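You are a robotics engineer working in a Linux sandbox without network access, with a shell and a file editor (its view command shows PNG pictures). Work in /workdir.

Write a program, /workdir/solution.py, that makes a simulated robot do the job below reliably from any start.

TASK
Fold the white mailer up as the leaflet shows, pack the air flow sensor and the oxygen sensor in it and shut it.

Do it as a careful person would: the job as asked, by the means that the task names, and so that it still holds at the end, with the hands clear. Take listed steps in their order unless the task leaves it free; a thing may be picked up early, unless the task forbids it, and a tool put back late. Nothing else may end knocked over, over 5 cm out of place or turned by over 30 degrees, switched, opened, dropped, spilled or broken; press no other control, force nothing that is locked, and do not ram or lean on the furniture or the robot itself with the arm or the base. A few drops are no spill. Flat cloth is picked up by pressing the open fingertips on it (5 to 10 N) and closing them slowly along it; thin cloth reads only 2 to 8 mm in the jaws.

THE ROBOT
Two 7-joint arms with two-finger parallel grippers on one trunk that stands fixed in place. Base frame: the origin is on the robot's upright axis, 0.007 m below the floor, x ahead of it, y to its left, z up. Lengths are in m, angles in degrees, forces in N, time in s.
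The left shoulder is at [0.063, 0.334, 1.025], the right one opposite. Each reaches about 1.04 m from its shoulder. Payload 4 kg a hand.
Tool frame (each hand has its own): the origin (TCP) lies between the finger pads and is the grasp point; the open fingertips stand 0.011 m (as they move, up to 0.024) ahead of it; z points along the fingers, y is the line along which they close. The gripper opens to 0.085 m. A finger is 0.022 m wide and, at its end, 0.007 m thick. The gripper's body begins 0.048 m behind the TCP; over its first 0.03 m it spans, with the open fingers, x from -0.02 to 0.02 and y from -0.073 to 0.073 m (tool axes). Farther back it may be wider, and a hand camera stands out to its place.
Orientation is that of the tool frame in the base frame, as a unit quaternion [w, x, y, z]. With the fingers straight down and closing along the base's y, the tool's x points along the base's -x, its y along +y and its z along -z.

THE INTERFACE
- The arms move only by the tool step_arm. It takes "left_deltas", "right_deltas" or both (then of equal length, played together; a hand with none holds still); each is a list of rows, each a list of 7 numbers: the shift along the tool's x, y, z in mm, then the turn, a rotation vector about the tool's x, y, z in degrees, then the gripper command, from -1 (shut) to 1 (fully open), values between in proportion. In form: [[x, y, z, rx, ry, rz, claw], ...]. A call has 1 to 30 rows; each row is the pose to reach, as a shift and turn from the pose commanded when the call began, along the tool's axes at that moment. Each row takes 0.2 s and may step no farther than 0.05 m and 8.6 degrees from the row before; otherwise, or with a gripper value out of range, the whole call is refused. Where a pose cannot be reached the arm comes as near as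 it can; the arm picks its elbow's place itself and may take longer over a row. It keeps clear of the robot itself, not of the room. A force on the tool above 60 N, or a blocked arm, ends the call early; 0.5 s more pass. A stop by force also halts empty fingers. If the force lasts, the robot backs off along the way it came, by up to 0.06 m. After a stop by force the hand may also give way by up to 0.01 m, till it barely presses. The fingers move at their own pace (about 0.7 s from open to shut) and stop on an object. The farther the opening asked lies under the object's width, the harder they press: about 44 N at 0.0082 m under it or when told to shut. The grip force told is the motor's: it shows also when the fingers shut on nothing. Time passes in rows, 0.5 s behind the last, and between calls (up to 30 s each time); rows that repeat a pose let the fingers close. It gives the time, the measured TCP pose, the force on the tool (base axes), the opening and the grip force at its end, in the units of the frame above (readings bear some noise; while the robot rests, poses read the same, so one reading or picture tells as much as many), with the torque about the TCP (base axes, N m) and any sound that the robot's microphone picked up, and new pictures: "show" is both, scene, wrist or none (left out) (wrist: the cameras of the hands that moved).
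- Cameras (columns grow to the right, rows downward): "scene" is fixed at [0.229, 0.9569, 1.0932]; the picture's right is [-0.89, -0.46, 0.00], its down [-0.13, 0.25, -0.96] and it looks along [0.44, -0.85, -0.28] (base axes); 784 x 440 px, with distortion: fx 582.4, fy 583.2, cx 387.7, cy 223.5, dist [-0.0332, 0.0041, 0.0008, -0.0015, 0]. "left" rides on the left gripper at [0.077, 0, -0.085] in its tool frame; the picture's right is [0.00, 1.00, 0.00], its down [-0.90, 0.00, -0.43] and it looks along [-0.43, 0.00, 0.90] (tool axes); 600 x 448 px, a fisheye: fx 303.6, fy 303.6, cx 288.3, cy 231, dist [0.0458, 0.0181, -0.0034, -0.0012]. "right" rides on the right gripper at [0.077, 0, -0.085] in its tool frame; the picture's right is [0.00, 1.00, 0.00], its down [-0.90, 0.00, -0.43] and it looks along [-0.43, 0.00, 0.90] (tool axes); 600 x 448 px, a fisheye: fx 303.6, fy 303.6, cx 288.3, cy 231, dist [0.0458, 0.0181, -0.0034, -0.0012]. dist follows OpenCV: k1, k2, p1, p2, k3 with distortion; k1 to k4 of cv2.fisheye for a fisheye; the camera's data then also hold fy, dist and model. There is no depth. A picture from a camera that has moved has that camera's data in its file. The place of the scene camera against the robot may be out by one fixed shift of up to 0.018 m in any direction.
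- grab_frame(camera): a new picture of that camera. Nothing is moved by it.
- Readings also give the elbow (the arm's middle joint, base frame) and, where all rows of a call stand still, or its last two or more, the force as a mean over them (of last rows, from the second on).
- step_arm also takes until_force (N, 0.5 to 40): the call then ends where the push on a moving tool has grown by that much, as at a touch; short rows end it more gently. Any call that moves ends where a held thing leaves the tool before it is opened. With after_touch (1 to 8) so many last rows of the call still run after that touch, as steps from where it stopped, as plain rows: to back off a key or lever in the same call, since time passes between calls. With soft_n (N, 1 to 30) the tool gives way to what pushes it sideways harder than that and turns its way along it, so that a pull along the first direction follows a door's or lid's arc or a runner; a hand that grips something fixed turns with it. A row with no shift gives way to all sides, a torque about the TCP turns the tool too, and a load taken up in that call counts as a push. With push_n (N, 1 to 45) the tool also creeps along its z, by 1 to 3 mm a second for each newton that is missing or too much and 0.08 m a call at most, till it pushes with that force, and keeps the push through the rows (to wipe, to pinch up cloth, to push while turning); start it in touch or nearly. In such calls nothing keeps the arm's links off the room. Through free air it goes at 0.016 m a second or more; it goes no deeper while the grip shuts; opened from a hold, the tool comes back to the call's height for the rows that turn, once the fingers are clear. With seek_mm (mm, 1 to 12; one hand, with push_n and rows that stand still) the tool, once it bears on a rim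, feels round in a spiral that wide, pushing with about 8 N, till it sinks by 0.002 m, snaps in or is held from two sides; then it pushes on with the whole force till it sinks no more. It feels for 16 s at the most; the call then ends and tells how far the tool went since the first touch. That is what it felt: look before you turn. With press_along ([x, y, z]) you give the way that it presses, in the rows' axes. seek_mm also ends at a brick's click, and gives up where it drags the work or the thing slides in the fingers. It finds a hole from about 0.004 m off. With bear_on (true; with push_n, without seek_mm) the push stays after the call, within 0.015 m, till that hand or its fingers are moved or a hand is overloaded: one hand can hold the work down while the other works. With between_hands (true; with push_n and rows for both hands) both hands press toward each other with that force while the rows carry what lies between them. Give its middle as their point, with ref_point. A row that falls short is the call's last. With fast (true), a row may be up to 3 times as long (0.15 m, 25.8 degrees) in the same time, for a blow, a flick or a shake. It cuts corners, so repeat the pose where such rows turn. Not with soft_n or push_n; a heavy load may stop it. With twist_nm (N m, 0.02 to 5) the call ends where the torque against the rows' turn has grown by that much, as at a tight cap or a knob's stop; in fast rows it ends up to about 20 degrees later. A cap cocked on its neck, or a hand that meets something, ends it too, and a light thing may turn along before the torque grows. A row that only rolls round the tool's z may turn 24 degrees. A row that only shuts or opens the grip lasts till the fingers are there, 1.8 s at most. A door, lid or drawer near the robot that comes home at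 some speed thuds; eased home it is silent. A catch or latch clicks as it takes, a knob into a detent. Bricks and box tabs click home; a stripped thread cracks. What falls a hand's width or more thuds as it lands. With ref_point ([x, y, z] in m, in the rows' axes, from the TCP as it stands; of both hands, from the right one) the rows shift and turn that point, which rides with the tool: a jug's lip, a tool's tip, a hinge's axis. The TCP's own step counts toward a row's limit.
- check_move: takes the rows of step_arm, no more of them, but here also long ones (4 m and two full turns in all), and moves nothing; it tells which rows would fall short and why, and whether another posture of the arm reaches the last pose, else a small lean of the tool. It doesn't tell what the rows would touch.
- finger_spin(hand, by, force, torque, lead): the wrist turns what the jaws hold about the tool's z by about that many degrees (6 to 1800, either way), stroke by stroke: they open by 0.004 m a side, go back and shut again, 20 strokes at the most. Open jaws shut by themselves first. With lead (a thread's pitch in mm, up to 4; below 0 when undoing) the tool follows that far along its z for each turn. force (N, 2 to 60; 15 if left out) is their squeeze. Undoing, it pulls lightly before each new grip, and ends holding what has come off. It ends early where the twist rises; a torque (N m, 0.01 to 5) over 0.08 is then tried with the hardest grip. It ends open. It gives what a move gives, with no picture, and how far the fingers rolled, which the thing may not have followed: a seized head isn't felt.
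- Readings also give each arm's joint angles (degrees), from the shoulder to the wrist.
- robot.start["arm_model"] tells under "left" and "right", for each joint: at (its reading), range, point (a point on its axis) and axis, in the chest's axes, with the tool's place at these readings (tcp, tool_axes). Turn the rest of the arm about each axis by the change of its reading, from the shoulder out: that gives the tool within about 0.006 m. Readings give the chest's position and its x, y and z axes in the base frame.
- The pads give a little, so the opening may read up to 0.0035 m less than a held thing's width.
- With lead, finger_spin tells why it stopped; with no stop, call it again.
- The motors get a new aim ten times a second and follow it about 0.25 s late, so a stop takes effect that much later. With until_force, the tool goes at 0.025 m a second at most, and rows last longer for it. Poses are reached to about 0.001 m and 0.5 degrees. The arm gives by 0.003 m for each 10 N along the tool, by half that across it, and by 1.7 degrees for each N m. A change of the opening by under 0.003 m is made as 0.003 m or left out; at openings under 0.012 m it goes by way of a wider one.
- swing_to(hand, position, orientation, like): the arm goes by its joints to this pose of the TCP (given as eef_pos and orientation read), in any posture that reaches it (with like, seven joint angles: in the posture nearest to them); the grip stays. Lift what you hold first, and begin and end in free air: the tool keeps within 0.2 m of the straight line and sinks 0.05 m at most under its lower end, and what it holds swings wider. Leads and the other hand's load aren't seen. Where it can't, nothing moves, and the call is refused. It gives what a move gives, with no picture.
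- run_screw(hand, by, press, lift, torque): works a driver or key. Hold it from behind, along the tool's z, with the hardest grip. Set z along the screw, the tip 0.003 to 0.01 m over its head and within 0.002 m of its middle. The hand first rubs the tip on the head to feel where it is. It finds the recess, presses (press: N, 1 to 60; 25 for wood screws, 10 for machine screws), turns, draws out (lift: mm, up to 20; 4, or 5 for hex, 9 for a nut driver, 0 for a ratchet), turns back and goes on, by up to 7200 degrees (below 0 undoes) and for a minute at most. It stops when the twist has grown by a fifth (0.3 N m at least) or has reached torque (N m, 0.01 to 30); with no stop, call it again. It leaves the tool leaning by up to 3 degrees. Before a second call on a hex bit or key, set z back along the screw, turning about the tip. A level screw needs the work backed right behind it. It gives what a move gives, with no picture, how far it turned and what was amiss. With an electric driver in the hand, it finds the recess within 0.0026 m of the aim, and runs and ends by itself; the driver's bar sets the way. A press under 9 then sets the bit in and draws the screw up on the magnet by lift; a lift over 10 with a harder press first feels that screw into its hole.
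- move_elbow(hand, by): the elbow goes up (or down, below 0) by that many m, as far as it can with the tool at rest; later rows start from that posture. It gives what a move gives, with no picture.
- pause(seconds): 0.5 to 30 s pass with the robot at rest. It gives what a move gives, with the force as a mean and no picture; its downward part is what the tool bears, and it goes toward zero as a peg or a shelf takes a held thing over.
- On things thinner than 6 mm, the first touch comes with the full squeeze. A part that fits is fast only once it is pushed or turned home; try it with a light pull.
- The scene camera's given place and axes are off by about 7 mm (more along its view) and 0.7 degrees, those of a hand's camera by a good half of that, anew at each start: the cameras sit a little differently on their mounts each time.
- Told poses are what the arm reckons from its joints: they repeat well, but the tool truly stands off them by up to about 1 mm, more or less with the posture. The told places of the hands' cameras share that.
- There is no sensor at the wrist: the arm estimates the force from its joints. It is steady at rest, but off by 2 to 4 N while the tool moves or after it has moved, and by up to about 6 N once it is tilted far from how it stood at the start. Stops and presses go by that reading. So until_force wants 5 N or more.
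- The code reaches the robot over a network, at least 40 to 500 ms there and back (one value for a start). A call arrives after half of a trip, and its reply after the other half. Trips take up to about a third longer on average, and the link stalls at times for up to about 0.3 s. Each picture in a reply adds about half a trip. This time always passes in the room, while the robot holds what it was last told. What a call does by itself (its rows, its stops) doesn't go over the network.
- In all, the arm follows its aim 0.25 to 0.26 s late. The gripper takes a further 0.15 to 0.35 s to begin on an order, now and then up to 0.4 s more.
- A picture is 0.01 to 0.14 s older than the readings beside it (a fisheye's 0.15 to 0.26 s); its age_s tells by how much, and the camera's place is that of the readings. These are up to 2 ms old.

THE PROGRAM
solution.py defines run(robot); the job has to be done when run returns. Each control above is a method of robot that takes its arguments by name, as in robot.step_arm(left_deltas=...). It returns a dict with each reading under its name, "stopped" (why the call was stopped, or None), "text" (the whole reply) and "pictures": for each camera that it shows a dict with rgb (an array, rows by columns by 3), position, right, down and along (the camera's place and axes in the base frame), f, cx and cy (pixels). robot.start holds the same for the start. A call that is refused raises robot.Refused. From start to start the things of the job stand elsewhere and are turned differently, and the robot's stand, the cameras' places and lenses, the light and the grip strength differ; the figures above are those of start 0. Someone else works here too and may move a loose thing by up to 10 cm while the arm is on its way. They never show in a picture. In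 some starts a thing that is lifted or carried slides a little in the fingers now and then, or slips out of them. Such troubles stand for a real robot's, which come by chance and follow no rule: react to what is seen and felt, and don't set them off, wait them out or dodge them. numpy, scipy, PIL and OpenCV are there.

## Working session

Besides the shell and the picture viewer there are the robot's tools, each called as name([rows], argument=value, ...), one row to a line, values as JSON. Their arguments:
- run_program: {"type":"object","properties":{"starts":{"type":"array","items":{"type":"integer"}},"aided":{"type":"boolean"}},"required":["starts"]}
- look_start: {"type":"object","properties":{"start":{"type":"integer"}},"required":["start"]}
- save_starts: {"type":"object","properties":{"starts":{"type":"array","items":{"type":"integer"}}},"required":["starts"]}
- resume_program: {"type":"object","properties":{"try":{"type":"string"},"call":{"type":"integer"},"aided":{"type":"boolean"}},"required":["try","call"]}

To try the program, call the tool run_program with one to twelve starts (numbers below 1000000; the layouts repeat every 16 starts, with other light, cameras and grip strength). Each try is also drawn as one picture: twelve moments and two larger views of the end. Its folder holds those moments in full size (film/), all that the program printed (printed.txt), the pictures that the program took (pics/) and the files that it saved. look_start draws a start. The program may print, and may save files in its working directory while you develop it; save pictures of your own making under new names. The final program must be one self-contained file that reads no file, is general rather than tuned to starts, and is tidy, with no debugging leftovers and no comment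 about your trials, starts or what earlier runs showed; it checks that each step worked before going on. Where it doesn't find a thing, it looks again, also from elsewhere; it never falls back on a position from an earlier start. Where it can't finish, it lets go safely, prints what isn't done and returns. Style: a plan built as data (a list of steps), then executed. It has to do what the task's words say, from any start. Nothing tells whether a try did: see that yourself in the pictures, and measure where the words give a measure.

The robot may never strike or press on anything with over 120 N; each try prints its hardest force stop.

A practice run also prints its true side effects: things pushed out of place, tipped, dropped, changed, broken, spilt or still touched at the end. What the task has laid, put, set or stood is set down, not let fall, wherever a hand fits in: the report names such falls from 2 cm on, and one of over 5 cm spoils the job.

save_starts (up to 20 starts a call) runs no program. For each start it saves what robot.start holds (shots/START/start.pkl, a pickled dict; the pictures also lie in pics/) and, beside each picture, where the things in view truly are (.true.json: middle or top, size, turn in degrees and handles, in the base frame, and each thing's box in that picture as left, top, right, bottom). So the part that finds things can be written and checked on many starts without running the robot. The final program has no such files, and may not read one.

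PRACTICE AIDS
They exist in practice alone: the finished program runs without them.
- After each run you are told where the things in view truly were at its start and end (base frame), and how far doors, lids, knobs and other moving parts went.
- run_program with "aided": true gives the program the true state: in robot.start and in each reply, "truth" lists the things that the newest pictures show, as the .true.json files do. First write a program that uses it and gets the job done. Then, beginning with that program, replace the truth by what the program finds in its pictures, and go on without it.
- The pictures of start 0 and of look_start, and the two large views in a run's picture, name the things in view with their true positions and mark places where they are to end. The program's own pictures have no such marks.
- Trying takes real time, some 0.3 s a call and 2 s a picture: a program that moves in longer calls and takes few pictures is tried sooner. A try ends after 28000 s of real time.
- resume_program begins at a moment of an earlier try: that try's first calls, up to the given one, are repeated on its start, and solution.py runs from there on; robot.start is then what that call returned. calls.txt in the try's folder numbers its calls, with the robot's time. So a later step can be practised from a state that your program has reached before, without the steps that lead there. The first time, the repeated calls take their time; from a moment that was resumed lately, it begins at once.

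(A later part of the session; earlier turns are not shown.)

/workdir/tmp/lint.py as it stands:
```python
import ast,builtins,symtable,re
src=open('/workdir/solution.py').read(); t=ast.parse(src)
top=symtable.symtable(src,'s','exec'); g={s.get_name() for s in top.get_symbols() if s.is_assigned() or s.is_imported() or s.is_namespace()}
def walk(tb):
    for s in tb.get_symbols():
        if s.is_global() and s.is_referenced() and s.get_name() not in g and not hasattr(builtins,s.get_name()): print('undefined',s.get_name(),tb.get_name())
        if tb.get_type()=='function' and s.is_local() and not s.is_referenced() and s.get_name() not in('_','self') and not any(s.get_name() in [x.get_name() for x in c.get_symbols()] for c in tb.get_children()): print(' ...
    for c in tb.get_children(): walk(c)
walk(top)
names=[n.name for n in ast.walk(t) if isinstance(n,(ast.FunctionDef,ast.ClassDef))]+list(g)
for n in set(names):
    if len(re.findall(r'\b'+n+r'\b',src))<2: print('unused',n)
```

```bash
cd /workdir && for d in runs/062_*; do echo "== $d"; cat $d/printed.txt; done; python3 tmp/lint.py; grep -n "open(\|pickle\|truth\|imwrite\|\.save(\|np.load" solution.py; sed -n 1,330p solution.py
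```

```text
== runs/062_start3008
The mailer is folded, packed and shut.
== runs/062_start3009
Trouble in the step 'roll the left side over its ears': the left side does not come up
Trouble in the step 'pack the air flow sensor': the air flow sensor slipped out of the fingers
The mailer is folded, packed and shut.
== runs/062_start3012
Trouble in the step 'raise the lid off the bench': the lid does not stay up
The mailer is folded, packed and shut.
== runs/062_start3014
Trouble in the step 'move the air flow sensor out of the way': the fingers missed the air flow sensor
The mailer is folded, packed and shut.
== runs/062_start3015
The mailer is folded, packed and shut.
== runs/062_start3016
The mailer is folded, packed and shut.
== runs/062_start3017
The mailer is folded, packed and shut.
== runs/062_start3018
The mailer is folded, packed and shut.
== runs/062_start3020
Trouble in the step 'move the air flow sensor out of the way': the fingers missed the air flow sensor
The mailer is folded, packed and shut.
== runs/062_start3022
The mailer is folded, packed and shut.
== runs/062_start3023
The mailer is folded, packed and shut.
== runs/062_start4001
The mailer is folded, packed and shut.
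unused local chest __init__
unused local a rows
unused local jaw_a rows
unused local b rows
unused local jaw_b rows
unused local then travel
unused local count travel
unused local .0 genexpr
unused local bench search_pose
unused local .0 genexpr
unused local .0 genexpr
unused local beyond search_angle
unused local .0 genexpr
unused local trial misfit
unused local .0 genexpr
unused local .0 genexpr
unused local .0 genexpr
unused local turned match_sensor
unused local points find_sensors
unused local .0 genexpr
unused local .0 genexpr
unused local leeway strokes_left
unused local .0 genexpr
unused local .0 genexpr
unused local .0 genexpr
unused local balls snap
unused local .0 genexpr
unused local .0 genexpr
unused local .0 genexpr
unused local viewpoint look_round
unused local hand is_handy
unused local .0 genexpr
unused local name leaning_grips
unused local toward leaning_grips
unused local sides leaning_grips
unused local .0 genexpr
unused local grip carry
unused local .0 genexpr
unused local station sight_in
unused local height square_walls
unused local sensor lambda
unused local .0 genexpr
unused run
"""Folds the white mailer, packs the air flow sensor and the oxygen sensor in it and shuts it.

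A model of the blank is laid onto the pictures of the hands' cameras, which gives its pose and the angle of each
crease. The hands' paths are set out in the blank's own frame. PLAN, near the end, lists the steps; each of them
checks its outcome and is tried again after a fresh look if that is amiss.
"""
import re
from functools import partial
from typing import NamedTuple

import cv2
import numpy as np
from scipy import ndimage
from scipy.spatial.transform import Rotation

HANDS = ("left", "right")
X, Y, Z = np.eye(3)


# ---------------------------------------------------------------- geometry (mm, degrees)

def sin(a):
    return np.sin(np.radians(a))


def cos(a):
    return np.cos(np.radians(a))


def wrap(a):
    return (a + 180.0) % 360.0 - 180.0


def heading(v):
    return float(np.degrees(np.arctan2(v[1], v[0])))


def unit(v):
    v = np.asarray(v, float)
    return v / np.linalg.norm(v, axis=-1, keepdims=True)


def frame(rot=None, at=(0, 0, 0)):
    pose = np.eye(4)
    if rot is not None:
        pose[:3, :3] = rot
    pose[:3, 3] = at
    return pose


def shift(x=0.0, y=0.0, z=0.0):
    return frame(at=(x, y, z))


def turn(axis, angle, through=(0, 0, 0)):
    rot = Rotation.from_rotvec(np.asarray(axis, float) * angle, degrees=True).as_matrix()
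    return frame(rot, np.asarray(through, float) - rot @ through)


def apply(pose, points):
    return np.asarray(points, float) @ pose[:3, :3].T + pose[:3, 3]


def inv(pose):
    return frame(pose[:3, :3].T, -pose[:3, :3].T @ pose[:3, 3])


def rotvec(pose):
    return Rotation.from_matrix(pose[:3, :3]).as_rotvec(degrees=True)


def apart(a, b):
    """The distance and the angle between two poses."""
    step = inv(a) @ b
    return float(np.linalg.norm(step[:3, 3])), float(np.linalg.norm(rotvec(step)))


def blend(a, b, share):
    step = inv(a) @ b
    return a @ shift(*step[:3, 3] * share) @ turn(rotvec(step), share)


def tip_reach(opening):
    """How far the fingertips stand ahead of the TCP."""
    return -32.4 + np.sqrt(57.5 ** 2 - (opening / 2 - 5.7) ** 2)


def upright(camera_side):
    """Fingers straight down, with the hand's camera toward that heading."""
    return turn(Z, camera_side) @ turn(X, 180)


def leaning(camera_side, *leans):
    """An upright hand whose wrist is then leant, for each (heading, angle), toward that heading."""
    pose = upright(camera_side)
    for toward, angle in leans:
        pose = turn((-sin(toward), cos(toward), 0), angle) @ pose
    return pose


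def tips_at(point, attitude, opening=0.0, spot=(0, 0, 0)):
    """The TCP pose that brings a spot of the fingers (tool axes, from between the tips) to a point."""
    return shift(*point) @ attitude @ shift(-spot[0], -spot[1], -spot[2] - tip_reach(opening))


def mirrored(pose):
    """The left hand's pose that matches a right hand's pose across the plane x = 0."""
    return np.diag([-1.0, 1, 1, 1]) @ pose @ np.diag([1.0, -1, 1, 1])


def sweep(a, b, extra_roll=0.0):
    """Poses on the straight line from a to b that tilt the shortest way and roll as they go."""
    step = inv(a) @ b
    axis = np.cross(Z, step[:3, 2])
    tilt = axis / max(np.linalg.norm(axis), 1e-9) * np.degrees(np.arccos(np.clip(step[2, 2], -1, 1)))
    roll = heading((turn(tilt, -1) @ step)[:, 0]) + extra_roll
    count = int(max(np.linalg.norm(step[:3, 3]) / 45, np.hypot(roll, np.linalg.norm(tilt)) / 8.2)) + 1
    return [a @ shift(*step[:3, 3] * s) @ turn(tilt, s) @ turn(Z, roll * s) for s in np.arange(1, count + 1) / count]


# ---------------------------------------------------------------- the arms

class Chain:
    """One arm's kinematics, to tell beforehand whether it can follow a path."""

    def __init__(self, model, chest):
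        self.zero = np.array(model["at"], float)
        self.limits = np.array(model["range"], float)
        self.points = apply(chest, np.array(model["point"]) * 1000)
        self.axes = unit(model["axis"]) @ chest[:3, :3].T
        self.tool = chest @ frame(Rotation.from_matrix(np.array(model["tool_axes"]).T).as_matrix(),
                                  np.array(model["tcp"]) * 1000)

    def forward(self, joints):
        pose, points, axes = np.eye(4), [], []
        turns = Rotation.from_rotvec(self.axes * (joints - self.zero)[:, None], degrees=True).as_matrix()
        for point, axis, rot in zip(self.points, self.axes, turns):
            points.append(apply(pose, point))
            axes.append(pose[:3, :3] @ axis)
            pose = pose @ frame(rot, point - rot @ point)
        return pose @ self.tool, np.array(points), np.array(axes)

    def solve(self, goal, joints):
        """Joint angles near the given ones that reach the goal, or None."""
        middle, half = self.limits.mean(1), np.ptp(self.limits, axis=1) / 2
        for _ in range(15):
            pose, points, axes = self.forward(joints)
            error = np.r_[(goal[:3, 3] - pose[:3, 3]) / 300, np.radians(pose[:3, :3] @ rotvec(inv(pose) @ goal))]
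            if np.linalg.norm(error) < 3e-3:
                return joints
            jacobian = np.vstack([np.cross(axes, pose[:3, 3] - points).T / 300, axes.T])
            eased = jacobian / (1 + 30 * ((joints - middle) / half) ** 40)
            step = eased.T @ np.linalg.solve(jacobian @ eased.T + 1e-4 * np.eye(6), error)
            joints = np.clip(joints + np.degrees(step) * min(1, 0.3 / np.abs(step).max()), *self.limits.T)
        return None

    def margin(self, path, joints):
        """The least room that any joint has left along the path; below 0 where it can't be followed."""
        least = np.inf
        for pose in path:
            joints = self.solve(pose, joints)
            if joints is None:
                return -1.0
            least = min(least, np.abs(joints[:, None] - self.limits).min())
        return least


class Trouble(Exception):
    """A step did not come out as it should."""


class Arms:
    """Moves the hands through absolute poses and keeps the newest readings."""

    def __init__(self, robot):
        self.robot = robot
        self.reading = robot.start
        self.aim = {hand: self.pose(hand) for hand in HANDS}
        self.jaws = {hand: min(self.opening(hand), 85.0) for hand in HANDS}
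        self.bearing = set()
        self.clicks = 0
        chest = frame(Rotation.from_matrix(np.array(robot.start["chest axes"]).T).as_matrix(),
                      np.array(robot.start["chest position"]) * 1000)
        self.chain = {hand: Chain(robot.start["arm_model"][hand], chest) for hand in HANDS}

    def call(self, control, **arguments):
        self.reading = getattr(self.robot, control)(**arguments)
        self.clicks += "click" in self.reading["text"]

    def pose(self, hand):
        w, x, y, z = self.reading[hand + "_orientation"]
        return frame(Rotation.from_quat([x, y, z, w]).as_matrix(),
                     np.array(self.reading[hand + "_eef_pos"]) * 1000)

    def opening(self, hand):
        return self.reading[hand + "_opening"] * 1000

    def force(self, hand):
        return np.array(self.reading[hand + "_contact_force"])

    def joints(self, hand):
        return np.array(self.reading[hand + "_joint angles"])

    def shoulder(self, hand):
        return self.chain[hand].points[1]

    def balls(self, hand):
        """Balls (x, y, z, radius) that cover a hand and its forearm."""
        half = self.opening(hand) / 2
        tip = tip_reach(2 * half)
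        rods = [((0, 0, -100), (0, 0, -330), 46), ((84, 0, -100), (50, 0, -150), 26), ((20, -30, -76), (20, 30, -76), 17)]
        for s in (-1, 1):
            rods += [((0, s * (half + 17), tip - 47), (0, s * 50, -80), 21), ((50, s * 25, -155), (50, 0, -155), 28)]
            for x in (-1, 1):
                rods += [((6 * x, s * (half + 4), tip - 4), (6 * x, s * (half + 6), tip - 36), 11),
                         ((12 * x, s * (half + 7), tip - 45), (12 * x, s * 13, -78), 15)]
        balls = np.vstack([np.linspace((*a, r), (*b, r), 7) for a, b, r in rods])
        balls[:, :3] = apply(self.pose(hand), balls[:, :3])
        return np.vstack([balls, np.linspace(balls[6], (*np.multiply(self.reading[hand + "_elbow"], 1000), 55), 8)])

    def rows(self, paths, speed, spin):
        """Cuts paths of equally many (pose, opening) stations into rows."""
        rows = {hand: [] for hand in paths}
        last = {hand: (self.aim[hand], self.jaws[hand]) for hand in paths}
        for stations in zip(*paths.values()):
            goal = {hand: s if isinstance(s, tuple) else (s, last[hand][1]) for hand, s in zip(paths, stations)}
            gaps = np.array([apart(last[hand][0], goal[hand][0]) for hand in paths])
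            count = max(1, int(np.ceil((gaps / (speed * 0.2, spin * 0.2)).max() - 1e-6)))
            for hand in paths:
                (a, jaw_a), (b, jaw_b) = last[hand], goal[hand]
                rows[hand] += [(blend(a, b, s), jaw_a + (jaw_b - jaw_a) * s) for s in np.arange(1, count + 1) / count]
            last = goal
        return rows

    def play(self, paths, speed=240.0, spin=42.0, escapes=3, **options):
        """Runs the hands along their paths together. Returns why it was stopped, or None.

        The robot stops whenever card slides out from between the fingers; so many such escapes are passed over.
        """
        rows = self.rows(paths, speed, spin)
        for first in range(0, len(next(iter(rows.values()))), 30):
            deltas = {}
            for hand in rows:
                steps = [(inv(self.aim[hand]) @ pose, jaw) for pose, jaw in rows[hand][first:first + 30]]
                deltas[hand + "_deltas"] = [[*map(float, step[:3, 3]), *map(float, rotvec(step)),
                                             float(np.clip(jaw / 42.5 - 1, -1, 1))] for step, jaw in steps]
            self.call("step_arm", **deltas, **options)
            stopped = self.reading["stopped"]
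            for hand in rows:
                self.aim[hand], self.jaws[hand] = rows[hand][first:first + 30][-1]
                distance, angle = apart(self.aim[hand], self.pose(hand))
                load = np.linalg.norm(self.force(hand))
                if not stopped and (distance > 10 + 0.8 * load or angle > 4 + 0.1 * load):
                    stopped = f"the {hand} hand fell short"
            if stopped:
                self.aim |= {hand: self.pose(hand) for hand in rows}
                escape = re.search(r"row (\d+).*left the tool", stopped)
                if escape and escapes:
                    rest = {hand: rows[hand][first + int(escape[1]) - 1:] for hand in rows}
                    return self.play(rest, speed, spin, escapes - 1, **options)
                return stopped
        return None

    def move(self, hand, *path, **options):
        return self.play({hand: path}, **options)

    def rest(self, seconds):
        self.call("pause", seconds=seconds)

    def route(self, hand, stations, then=()):
        """Rows through free air that roll the way round that suits the wrist, also for the poses that follow."""
        rows = [(self.aim[hand], self.jaws[hand])]
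        poses = [s[0] if isinstance(s, tuple) else s for s in (*stations, *then)]
        for k, station in enumerate(stations):
            start, jaw = rows[-1]
            ways = [sweep(start, poses[k], extra) for extra in (0, 360, -360)]
            way = ways[0]
            if apart(start, poses[k])[1] > 20:
                before = [pose for pose, _ in rows]
                after = [pose for a, b in zip(poses[k:], poses[k + 1:]) for pose in sweep(a, b)]
                way = max(ways, key=lambda w: min(self.chain[hand].margin(before + w[::2] + after, self.joints(hand)), 12)
                          - len(w) / 20)
            rows += zip(way, np.linspace(jaw, station[1] if isinstance(station, tuple) else jaw, len(way) + 1)[1:])
        return rows[1:]

    def travel(self, paths, then=(), **options):
        """Takes one hand or both through free air."""
        routes = {hand: self.route(hand, stations, then) for hand, stations in paths.items()}
        count = max(map(len, routes.values()))
        stopped = self.play({hand: rows + rows[-1:] * (count - len(rows)) for hand, rows in routes.items()}, **options)
        if stopped:
            raise Trouble(f"a hand was held up on its way ({stopped})")

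    def swing(self, hand, pose, like=None):
        x, y, z, w = Rotation.from_matrix(pose[:3, :3]).as_quat()
        options = {} if like is None else {"like": [float(a) for a in like]}
        self.call("swing_to", hand=hand, position=[float(v) / 1000 for v in pose[:3, 3]],
                  orientation=[float(v) for v in (w, x, y, z)], **options)
        self.aim[hand] = self.pose(hand)

    def set_elbow(self, hand, height):
        """Brings the elbow to about this height over the shoulder."""
        by = self.shoulder(hand)[2] + height - self.reading[hand + "_elbow"][2] * 1000
        if abs(by) > 30:
            self.call("move_elbow", hand=hand, by=float(by) / 1000)

    def give(self, hand, force):
        """How far the hand yields to a force on it."""
        pose, points, axes = self.chain[hand].forward(self.joints(hand))
        levers = np.cross(axes[:4], pose[:3, 3] - points[:4])
        return levers.T @ levers @ force / 1.23e6 + 0.33 * np.asarray(force)

    def bear(self, hand, force):
        """Presses straight down and keeps pressing while the other hand works."""
        way = -unit(self.give(hand, Z))
        self.move(hand, self.aim[hand], self.aim[hand], push_n=float(-force * way[2]), bear_on=True,
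                  press_along=[float(v) for v in way @ self.aim[hand][:3, :3]])
        self.aim[hand] = shift(*-self.give(hand, force * Z)) @ self.pose(hand)
        self.bearing.add(hand)
        self.rest(1)

    def ease(self, hand):
        """Takes the press off a hand, without dragging what it bears on."""
        if hand in self.bearing:
            self.bearing.remove(hand)
            self.move(hand, self.pose(hand), shift(z=10) @ self.pose(hand), shift(z=10) @ self.pose(hand), speed=60)
            self.aim[hand] = self.pose(hand)


# ---------------------------------------------------------------- the mailer
```

```bash
cd /workdir && sed -n 330,780p solution.py
```

```text
# ---------------------------------------------------------------- the mailer
# Its frame: origin in the middle of the floor panel, x to the right, y toward the lid, z up.

CARD = 1.5            # half the card's thickness
HALF_DEPTH = 51.5     # from the middle to the creases of the front and back wall
HALF_WIDTH = 83.3     # from the middle to the creases of the side walls
HEIGHT = 58.2
RIM = 6.6             # the strip between a side's outer and inner wall
EAR_CREASE = 80.0
WING_CREASE = 72.3
LID_LENGTH = 99.6
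SIDE = {"left": -1, "right": 1}


def cut_pattern():
    """Each panel's parent, a point on its crease, the crease's axis and the panel's flat outline."""
    def both(half):
        return half + [(-x, y) for x, y in reversed(half)]

    lid = HALF_DEPTH + HEIGHT
    flap = lid + LID_LENGTH
    rim = HALF_WIDTH + HEIGHT
    inner = rim + RIM
    ear = [(80, 55), (124, 55), (127.4, 58.4), (127.4, 91.6), (102.5, 106), (80, 108.2)]
    panels = {
        "floor": (None, None, None, both([(HALF_WIDTH, -HALF_DEPTH), (HALF_WIDTH, HALF_DEPTH)])),
        "front": ("floor", (0, -HALF_DEPTH, 0), -X,
                  both([(80, -HALF_DEPTH), (80, -lid), (10.5, -lid), (8.5, -103.5), (3.5, -99.5)])),
        "back": ("floor", (0, HALF_DEPTH, 0), X, both([(80, HALF_DEPTH), (80, lid)])),
        "lid": ("back", (0, lid, 0), X, both([(WING_CREASE, lid), (WING_CREASE, flap)])),
        "flap": ("lid", (0, flap, 0), X, both([(67.5, flap), (67.5, 239), (64.8, 249), (58, 257), (47, 260.7)])),
    }
    for side, s in SIDE.items():
        for name, parent, crease, outline in (
                ("front ear", "front", EAR_CREASE, [(x, -y) for x, y in ear]),
                ("back ear", "back", EAR_CREASE, ear),
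                ("outer", "floor", HALF_WIDTH, [(HALF_WIDTH, -53), (rim, -53), (rim, 53), (HALF_WIDTH, 53)]),
                ("rim", side + " outer", rim, [(rim, -49), (inner, -49), (inner, 49), (rim, 49)]),
                ("inner", side + " rim", inner, [(inner, -49), (204.2, -46), (204.2, -9.5), (206.6, -9), (206.6, 9),
                                                 (204.2, 9.5), (204.2, 46), (inner, 49)]),
                ("wing", "lid", WING_CREASE, [(WING_CREASE, 112), (83, 114.5), (94, 120.5), (108, 134.6),
                                              (121, 154.2), (121, 185.2), (WING_CREASE, 202.7)])):
            panels[f"{side} {name}"] = (parent, (s * crease, 0, 0), -s * Y, [(s * x, y) for x, y in outline])
    return panels


PANELS = cut_pattern()


def panel_pose(name, angles):
    """What carries a panel's flat outline to its place, with the creases folded by these angles."""
    parent, through, axis, _ = PANELS[name]
    if parent is None:
        return np.eye(4)
    return panel_pose(parent, angles) @ turn(axis, angles.get(name, 0.0), through)


def chart_pattern():
    chart = np.full((800, 880), 255, np.uint8)
    for k, (*_, outline) in enumerate(PANELS.values()):
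        cv2.fillPoly(chart, [np.int32(np.round(np.add(outline, (220, 125)) * 2))], k)
    return chart


CHART = chart_pattern()


def panel_at(points):
    """The number of the panel at these points of the flat blank; 255 beside it."""
    cells = np.clip((points[..., :2] + (220, 125)) * 2 + 0.5, 0, (879, 799)).astype(int)
    return CHART[cells[..., 1], cells[..., 0]]


def trace_edges(spacing=5.0):
    """Points along the panels' outlines, on both faces: panel, place, outward normal, and whether it is a cut."""
    found = []
    for k, (*_, outline) in enumerate(PANELS.values()):
        corners = np.c_[outline, np.zeros(len(outline))]
        for a, b in zip(corners, np.roll(corners, -1, 0)):
            normal = np.cross(unit(b - a), Z)
            normal *= -1 if panel_at((a + b) / 2 + 1.5 * normal) == k else 1
            count = int(np.linalg.norm(b - a) / spacing)
            found += [(k, a + (b - a) * (i + 0.5) / count + face * Z, normal)
                      for i in range(count) for face in (CARD, -CARD)]
    panel, place, normal = map(np.array, zip(*found))
    return panel, place, normal, panel_at(place + normal) == 255


EDGE_PANEL, EDGE_PLACE, EDGE_NORMAL, EDGE_IS_CUT = trace_edges()


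class Mailer:
    """The mailer's pose in the room and the angles of its creases."""

    def __init__(self, pose, angles=None):
        self.pose = pose
        self.angles = {name: 0.0 for name in PANELS} | (angles or {})
        poses = {}
        for name, (parent, through, axis, _) in PANELS.items():
            poses[name] = poses[parent] @ turn(axis, self.angles[name], through) if parent else pose
        self.panels = np.array(list(poses.values()))

    @property
    def is_flat(self):
        return not any(self.angles.values())

    def bent(self, angles):
        return Mailer(self.pose, self.angles | angles)

    def edges(self, which=slice(None)):
        """Places, outward normals and face normals of edge points."""
        poses = self.panels[EDGE_PANEL[which]]
        turned = poses[:, :3, :3] @ np.stack([EDGE_PLACE[which], EDGE_NORMAL[which]], -1)
        return turned[..., 0] + poses[:, :3, 3], turned[..., 1], poses[:, :3, 2] * np.sign(EDGE_PLACE[which, 2:])

    def first_hit(self, eye, points):
        """The share of the way from the eye to each point at which that ray first meets card."""
        nearest = np.full(len(points), np.inf)
        for k, pose in enumerate(self.panels):
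            start, rays = apply(inv(pose), eye), (points - eye) @ pose[:3, :3]
            share = (np.sign(start[2]) * CARD - start[2]) / (rays[:, 2] + 1e-9)
            hit = (share > 0) & (panel_at(start + rays * share[:, None]) == k)
            nearest[hit] = np.minimum(nearest, share)[hit]
        return nearest


# ---------------------------------------------------------------- seeing the mailer

class View:
    """A picture from a hand's camera. The mount corrects the place that is told for that camera."""

    def __init__(self, hand, picture, mount, balls):
        self.hand = hand
        self.lens = picture
        axes = np.c_[picture["right"], picture["down"], picture["along"]]
        self.pose = frame(Rotation.from_matrix(axes).as_matrix(), np.multiply(picture["position"], 1000)) @ mount
        self.colour = cv2.GaussianBlur(np.float32(picture["rgb"]), (0, 0), 0.7)
        red, _, blue = cv2.split(self.colour + 6)
        self.white = blue ** 2 / red    # even in shade, card is far bluer than wood and than its own cut edges
        self.balls = balls[np.linalg.norm(balls[:, :3] - self.eye, axis=1) > balls[:, 3] + 15]

    @property
    def eye(self):
        return self.pose[:3, 3]

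    def pixels(self, points):
        local = apply(inv(self.pose), points)
        aside = np.hypot(local[..., 0], local[..., 1]) + 1e-9
        angle = np.minimum(np.arctan2(aside, local[..., 2]), 1.6)
        scale = angle * np.polyval([*self.lens["dist"][::-1], 1], angle ** 2) / aside
        return local[..., :2] * scale[..., None] * (self.lens["f"], self.lens["fy"]) + (self.lens["cx"], self.lens["cy"])

    def read(self, image, points):
        pixels = self.pixels(points)
        return ndimage.map_coordinates(image, [pixels[..., 1], pixels[..., 0]], order=1, mode="nearest")

    def shows(self, points):
        """Whether these points lie in the picture and clear of the robot."""
        pixels, size = self.pixels(points), np.array(self.white.shape[::-1])
        rays, centres = unit(points - self.eye), self.balls[:, :3] - self.eye
        grazing = np.sqrt((centres ** 2).sum(1) - self.balls[:, 3] ** 2)
        return (((pixels > 4) & (pixels < size - 5)).all(-1) & (rays @ self.pose[:3, 2] > cos(56))
                & (rays @ centres.T < grazing).all(-1))

    def marks(self, mailer, bench, panels=range(len(PANELS))):
        """The edge points that should show as steps from light to dark: numbers, places, and a pixel along and across."""
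        place, normal, face = mailer.edges()
        ray = place - self.eye
        distance = np.linalg.norm(ray, axis=1)
        pixel = distance[:, None] / self.lens["f"]
        cut_shows = EDGE_IS_CUT & ((ray * normal).sum(1) < 0)
        along = np.cross(normal, face)
        across = unit(np.cross(along, ray))
        slant = (across * np.where(cut_shows[:, None], -face, normal)).sum(1)
        across *= np.sign(slant)[:, None] * pixel
        which = np.flatnonzero((cut_shows | ((ray * face).sum(1) < 0)) & np.isin(EDGE_PANEL, panels))
        which = which[self.shows(place[which])]
        light, here, dark = mailer.first_hit(self.eye, np.vstack([(place + k * across)[which] for k in (-2.5, 0, 3)])
                                             ).reshape(3, -1)
        wood, floor = bench.backdrop(self.eye, place[which])
        wide_cut = (cut_shows & (np.abs(slant) * 2 * CARD > 1.3 * pixel[:, 0]))[which]
        which = which[(here > 1 - 2 / distance[which]) & (np.isfinite(light) | floor) & (wide_cut | np.isinf(dark) & wood)]
        return which, place[which], (along * pixel)[which], across[which]

    def steps(self, place, across):
        """How clearly, from 0 to 1, the picture turns from light to dark across these places."""
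        light, dark = self.read(self.white, place - across), self.read(self.white, place + across)
        return np.clip((light - dark) / (light + dark + 10) * 5 - 0.3, 0, 1)

    def offsets(self, place, along, across, span):
        """How many pixels from each mark its edge is found, looking so many to each side; NaN where there is none."""
        ks = np.arange(-span - 2, span + 3.0)
        line = place[:, None] + across[:, None] * ks[:, None]
        profile = sum(self.read(self.white, line + k * along[:, None]) for k in (-1.5, 0, 1.5)) / 3
        fall = (profile[:, :-2] - profile[:, 2:]) / (profile.max(1, keepdims=True) + 5)
        before, peak, after = fall[:, :-2], fall[:, 1:-1], fall[:, 2:]
        merit = peak * ((peak >= before) & (peak > after) & (peak > 0.09)) * np.exp(-0.5 * (ks[2:-2] / span) ** 2)
        exact = ks[2:-2] + 0.5 * (after - before) / np.maximum(2 * peak - before - after, 1e-6)
        return np.where(merit.max(1) > 0, exact[np.arange(len(place)), merit.argmax(1)], np.nan)


def search_pose(views, mailer, bench, span, turns):
    """The likeliest poses of the mailer within so many mm (x and y of the room) and degrees."""
    middle = apply(mailer.pose, (0, 50, 0))
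    marks = [view.marks(mailer, bench) for view in views]
    if mailer.is_flat:
        outline = np.flatnonzero((panel_at(EDGE_PLACE + 6 * EDGE_NORMAL) == 255) & (EDGE_PLACE[:, 2] > 0))
        place, normal, _ = mailer.edges(outline)
        marks = [(outline, place, None, normal)] * len(views)

    def ranked(centre, reach, step):
        xs, ys, yaws = (c + np.arange(-(r // s), r // s + 1) * s for c, r, s in zip(centre, reach, (step, step, step / 3)))
        shifts = np.array([(x, y, 0) for x in xs for y in ys])[:, None]
        score = np.zeros((len(yaws), len(shifts)))
        for view, (_, place, _, across) in zip(views, marks):
            some = slice(None, None, len(place) // 70 + 1)
            for k, yaw in enumerate(yaws):
                spin = turn(Z, yaw, middle)
                score[k] += view.steps(apply(spin, place[some]) + shifts, 0.8 * step * unit(across[some]) @ spin[:3, :3].T).sum(1)
        score = score.reshape(len(yaws), len(xs), len(ys))
        peaks = np.argwhere(score == ndimage.maximum_filter(score, 3))
        return sorted(((score[k, i, j], (xs[i], ys[j], yaws[k])) for k, i, j in peaks), reverse=True)

    found = [ranked(guess, (18, 18, 6), 6)[0] for _, guess in ranked((0, 0, 0), (*span, turns), 18)[:8]]
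    found = [ranked(guess, (6, 6, 2), 3)[0] for _, guess in found]
    x, y, yaw = max(found)[1]
    return Mailer(shift(x, y) @ turn(Z, yaw, middle) @ mailer.pose, mailer.angles)


def carried_by(name):
    """The numbers of a panel and of all that hang on it."""
    return [list(PANELS).index(name)] + [k for child in PANELS if PANELS[child][0] == name for k in carried_by(child)]


def search_angle(views, mailer, bench, name, expected):
    """The mailer as it is, or, if the pictures bear that out better, with a crease turned and those beyond as expected."""
    def score(trial):
        total = -abs(trial.angles[name] - expected[name]) / 30
        for view in views:
            _, place, _, across = view.marks(trial, bench, carried_by(name))
            total += (view.steps(place, 1.8 * across) - 0.35).sum()
        return total

    beyond = {other: expected[other] for k, other in enumerate(PANELS) if k in carried_by(name)}
    return max([mailer] + [mailer.bent(beyond | {name: angle}) for angle in np.arange(-10, 125, 1.5)], key=score)


def fit_mailer(views, mailer, bench, slack, spans=(7, 4, 2, 2)):
    """Lays the mailer's edges onto those in the pictures.

    slack names what may change, and by about how much: x, y, z, yaw, creases, and the hands' camera mounts.
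    Returns the mailer, and for each panel how many of its marks were looked for and how many were found.
    """
    names = [name for name in slack if name not in HANDS]
    cameras = [name for name in slack if name in HANDS]
    scale = np.r_[[slack[name] for name in names], [slack[hand] * s for hand in cameras for s in (1, 1, 1, .1, .1, .1)]]
    told = [view.pose for view in views]

    def state(values):
        change = dict(zip(names, values))
        pose = shift(*(change.get(k, 0) for k in "xyz")) @ mailer.pose @ turn(Z, change.get("yaw", 0))
        for hand, error in zip(cameras, values[len(names):].reshape(-1, 6)):
            for view, place in zip(views, told):
                if view.hand == hand:
                    view.pose = place @ shift(*error[:3]) @ turn(error[3:], 1)
        return Mailer(pose, {name: angle + change.get(name, 0) for name, angle in mailer.angles.items()})

    def match(trial, span):
        """For each edge that is found, the plane through it and the eye, in the camera's axes."""
        matches, tally = [], np.zeros((2, len(PANELS)))
        for view in views:
            which, place, along, across = view.marks(trial, bench)
            offset = view.offsets(place, along, across, span)
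            ok = np.isfinite(offset)
            plane = np.cross(along, place + across * offset[:, None] - view.eye)[ok]
            matches.append((which[ok], unit(plane) @ view.pose[:3, :3]))
            tally += [np.bincount(EDGE_PANEL[w], minlength=len(PANELS)) for w in (which, which[np.abs(offset) < 1.6])]
        return matches, tally

    def misfit(values):
        trial = state(values)
        return np.concatenate([(unit(apply(inv(view.pose), trial.edges(which)[0])) * plane).sum(1) * view.lens["f"]
                               for view, (which, plane) in zip(views, matches)])

    values = np.zeros(len(scale))
    for span in spans:
        matches, _ = match(state(values), span)
        error = misfit(values)
        slope = np.array([(misfit(values + nudge) - error) / 0.01 for nudge in np.eye(len(scale)) * 0.01]).T
        step = np.zeros(len(scale))
        for width in np.geomspace(span, span / 4, 6):
            weighted = slope.T / (1 + ((error + slope @ step) / width) ** 2)
            step = -np.linalg.solve(weighted @ slope + np.diag(scale ** -2.0), weighted @ error + values / scale ** 2)
        values = values + step
    fitted = state(values)
    return fitted, match(fitted, 2)[1]


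# ---------------------------------------------------------------- seeing the bench and the sensors

SENSOR_LOOKS = {    # stretches along a sensor: from, to, width, and how much lighter and bluer than wood
    "oxygen sensor": [(-48, -30, 12, -0.9, 0.5), (-30, -21, 18, -0.7, 0.3), (-21, -10, 25, -0.1, 0.6),
                      (-10, 24, 19, -0.2, 0.7), (-10, 24, 10, 0.3, 1), (24, 48, 21, -0.1, 1)],
    "air flow sensor": [(-46, 6, 24, -0.9, 1), (6, 14, 46, -0.9, 1), (14, 46, 32, -0.9, 1), (15, 43, 20, 0.5, 0.8)],
}
SENSOR_MIDDLE = 11.0    # above what it lies on
WOOD_RANGE = (0.6, 0.17)


def lattice(xs, ys, z):
    return np.stack([*np.meshgrid(xs, ys, indexing="ij"), np.full((len(xs), len(ys)), z)], -1)


def tones(view, points):
    """How light and how blue these points look, both as logarithms."""
    red, blue = (np.log(view.read(view.colour[..., c], points) + 6) for c in (0, 2))
    return np.stack([red, blue - red], -1)


def in_sight(view, points, mailer):
    """Where on a lattice neither the robot nor the mailer is in the way."""
    shown, covered = view.shows(points), np.zeros(points.shape[:2], bool)
    covered[shown] = np.isfinite(mailer.first_hit(view.eye, points[shown]))
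    return shown & ~ndimage.binary_dilation(covered)


class Bench:
    """The bench top: its front edge, and how much room there is round each point of it."""

    CELL = 4.0

    def __init__(self, edge):
        self.edge = edge    # a frame on the front edge, with x pointing onto the bench
        self.xs, self.ys = np.arange(150, 1100, self.CELL), np.arange(-800, 800, self.CELL)
        self.clearance = None

    @property
    def height(self):
        return self.edge[2, 3]

    def depth(self, points):
        return (np.asarray(points)[..., :2] - self.edge[:2, 3]) @ self.edge[:2, 0]

    def backdrop(self, eye, points):
        """Whether these points are seen against bare wood, and whether against the light floor of the room."""
        ground = eye + (points - eye) * ((self.height - eye[2]) / np.minimum(points[:, 2] - eye[2], -1e-6))[:, None]
        return (self.depth(ground) > 3) & (self.room(ground) > 0), self.depth(ground) < -3

    def room(self, points):
        """The distance from the nearest thing that is not part of the job, or from the bench's far ends."""
        points = np.asarray(points)
        if self.clearance is None:
            return np.full(points.shape[:-1], np.inf)
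        cells = np.clip((points[..., :2] - (self.xs[0], self.ys[0])) / self.CELL + 0.5, 0, np.subtract(self.clearance.shape, 1))
        return self.clearance[cells[..., 0].astype(int), cells[..., 1].astype(int)]

    def find_edge(self, views, mailer):
        """Takes the line with the clearest step from the light floor of the room to the wood."""
        height = mailer.pose[2, 3] - CARD
        xs, ys = np.arange(330, 620, 1.0), np.arange(-400, 401, 8.0)
        points = lattice(xs, ys, height)
        steps = 0
        for view in views:
            light, dark = (view.read(view.white, points + d * X) for d in (-3, 3))
            bare = np.isinf(mailer.first_hit(view.eye, (points - 6 * X).reshape(-1, 3))).reshape(light.shape)
            steps = steps + np.tanh(3 * (light - dark) / (light + dark + 10)) * bare * view.shows(points)
        slants = np.arange(-20, 20.1, 0.2)
        rows = np.arange(len(xs))[:, None] - np.tan(np.radians(slants))[:, None, None] * ys
        score = ndimage.map_coordinates(steps, [rows, rows * 0 + np.arange(len(ys))], order=1).mean(2)
        k, i = np.unravel_index(score.argmax(), score.shape)
        self.edge = shift(xs[i], 0, height) @ turn(Z, slants[k])
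        return score.max() > 0.25

    def tone(self, view, mailer):
        """The tones of the wood in this view."""
        points = apply(self.edge, lattice(np.arange(10, 420, 8), np.arange(-600, 600, 8), 0))
        shown = in_sight(view, points, mailer)
        return np.median(tones(view, points[shown]), axis=0) if shown.any() else np.zeros(2)

    def chart(self, views, mailer, sensors):
        """Marks as free what looks like wood from anywhere, with what the mailer and the sensors cover."""
        points = lattice(self.xs, self.ys, self.height)
        free = ndimage.binary_dilation(panel_at(apply(inv(mailer.pose), points)) < 255, iterations=4)
        for view in views:
            wooden = np.abs(cv2.blur(tones(view, points), (3, 3)) - self.tone(view, mailer)) < WOOD_RANGE
            free |= ndimage.binary_opening(wooden.all(-1) & in_sight(view, points, mailer))
        for pose in sensors:
            free |= np.linalg.norm(points - pose[:3, 3], axis=-1) < 70
        taken = ndimage.binary_opening(~free & (self.depth(points) > 15), iterations=3)
        self.clearance = ndimage.distance_transform_edt(~taken) * self.CELL


def sensor_stencil(name, yaw, cell):
    """The tones of a sensor that lies at this yaw, the window in which they count, and a ring round that."""
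    span = np.arange(-(72 // cell), 72 // cell + 1) * cell
    x, y, _ = np.moveaxis(apply(turn(Z, -yaw), lattice(span, span, 0)), -1, 0)
    stencil, outset = np.zeros((*x.shape, 2)), np.inf
    for start, end, width, *tone in SENSOR_LOOKS[name]:
        inset = np.minimum(np.minimum(x - start, end - x), width / 2 - np.abs(y))
        stencil += (tone - stencil) * np.clip(inset / (cell + 2) + 0.5, 0, 1)[..., None]
        outset = np.minimum(outset, -inset)
    return np.float32(stencil), *(np.float32(part / part.sum()) for part in (outset < 16, np.abs(outset - 18) < 6))


def match_sensor(name, view, points, mailer, wood, yaws):
    """The best matches of a sensor on a lattice, as (score, pose): tones that correlate with it, amid plain wood."""
    def total(image, weights):
        return cv2.filter2D(np.float32(image), -1, weights, borderType=cv2.BORDER_CONSTANT)

    cell = np.linalg.norm(points[1, 0] - points[0, 0])
    shown = in_sight(view, points, mailer)
    tone = (tones(view, points) - wood) * shown[..., None]
    scores = []
    for yaw in yaws:
        stencil, window, ring = sensor_stencil(name, yaw, cell)
        score = total(shown, window) - 1 - total((np.abs(tone) > WOOD_RANGE).any(-1), ring)
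        for image, model, grain in zip(np.moveaxis(tone, -1, 0), np.moveaxis(stencil, -1, 0), (0.12, 0.05)):
            model = model - (window * model).sum()
            spread = total(image ** 2, window) - total(image, window) ** 2 + grain ** 2
            score += total(image, window * model) / np.sqrt(spread * (window * model ** 2).sum()) / 2
        scores.append(score)
    best, turned = np.max(scores, axis=0), np.argmax(scores, axis=0)
    peaks = np.argwhere((best == ndimage.maximum_filter(best, int(120 / cell))) & (best > 0.42))
    return [(best[i, j], shift(*points[i, j]) @ turn(Z, yaws[turned[i, j]])) for i, j in peaks]


def find_sensors(names, views, mailer, bench):
    """The poses of those of these sensors that are seen on the bench."""
    points = lattice(np.arange(380, 1000, 5), np.arange(-750, 750, 5), bench.height + SENSOR_MIDDLE)
    offers = []
    for view in views:
        match = partial(match_sensor, view=view, mailer=mailer, wood=bench.tone(view, mailer))
        offers += [(score * unit(view.eye - pose[:3, 3])[2] ** 0.3 - 0.3, name, pose, match)
                   for name in names for score, pose in match(name, points=points, yaws=np.arange(0, 360, 15))]
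    offers = [a for a in offers if not any(b[0] > a[0] + 0.12 and apart(a[2], b[2])[0] < 50 for b in offers)]
    choices = [[a] for a in offers] + [[a, b] for a in offers for b in offers if a[1] != b[1] and apart(a[2], b[2])[0] > 50]
    found = {}
    for _, name, pose, match in max([[]] + choices, key=lambda choice: sum(score for score, *_ in choice)):
        patch = lattice(*pose[:2, 3:] + np.arange(-84, 85, 1.5), pose[2, 3])
        closer = match(name, points=patch, yaws=heading(pose[:, 0]) + np.arange(-12, 13, 1.5))
        found[name] = max(closer + [(0, pose)], key=lambda pair: pair[0])[1]
    return found


def clutter(views, mailer):
    """The area inside the box that shows sharp contrasts, as bare card does not."""
    points = apply(mailer.pose, lattice(np.arange(-66, 67, 2), np.arange(-42, 43, 2), SENSOR_MIDDLE))
    busy = False
    for view in views:
        shown = mailer.first_hit(view.eye, points.reshape(-1, 3)).reshape(points.shape[:2]) > 1
        contrast = ndimage.morphological_gradient(tones(view, points)[..., 0], 3)
```

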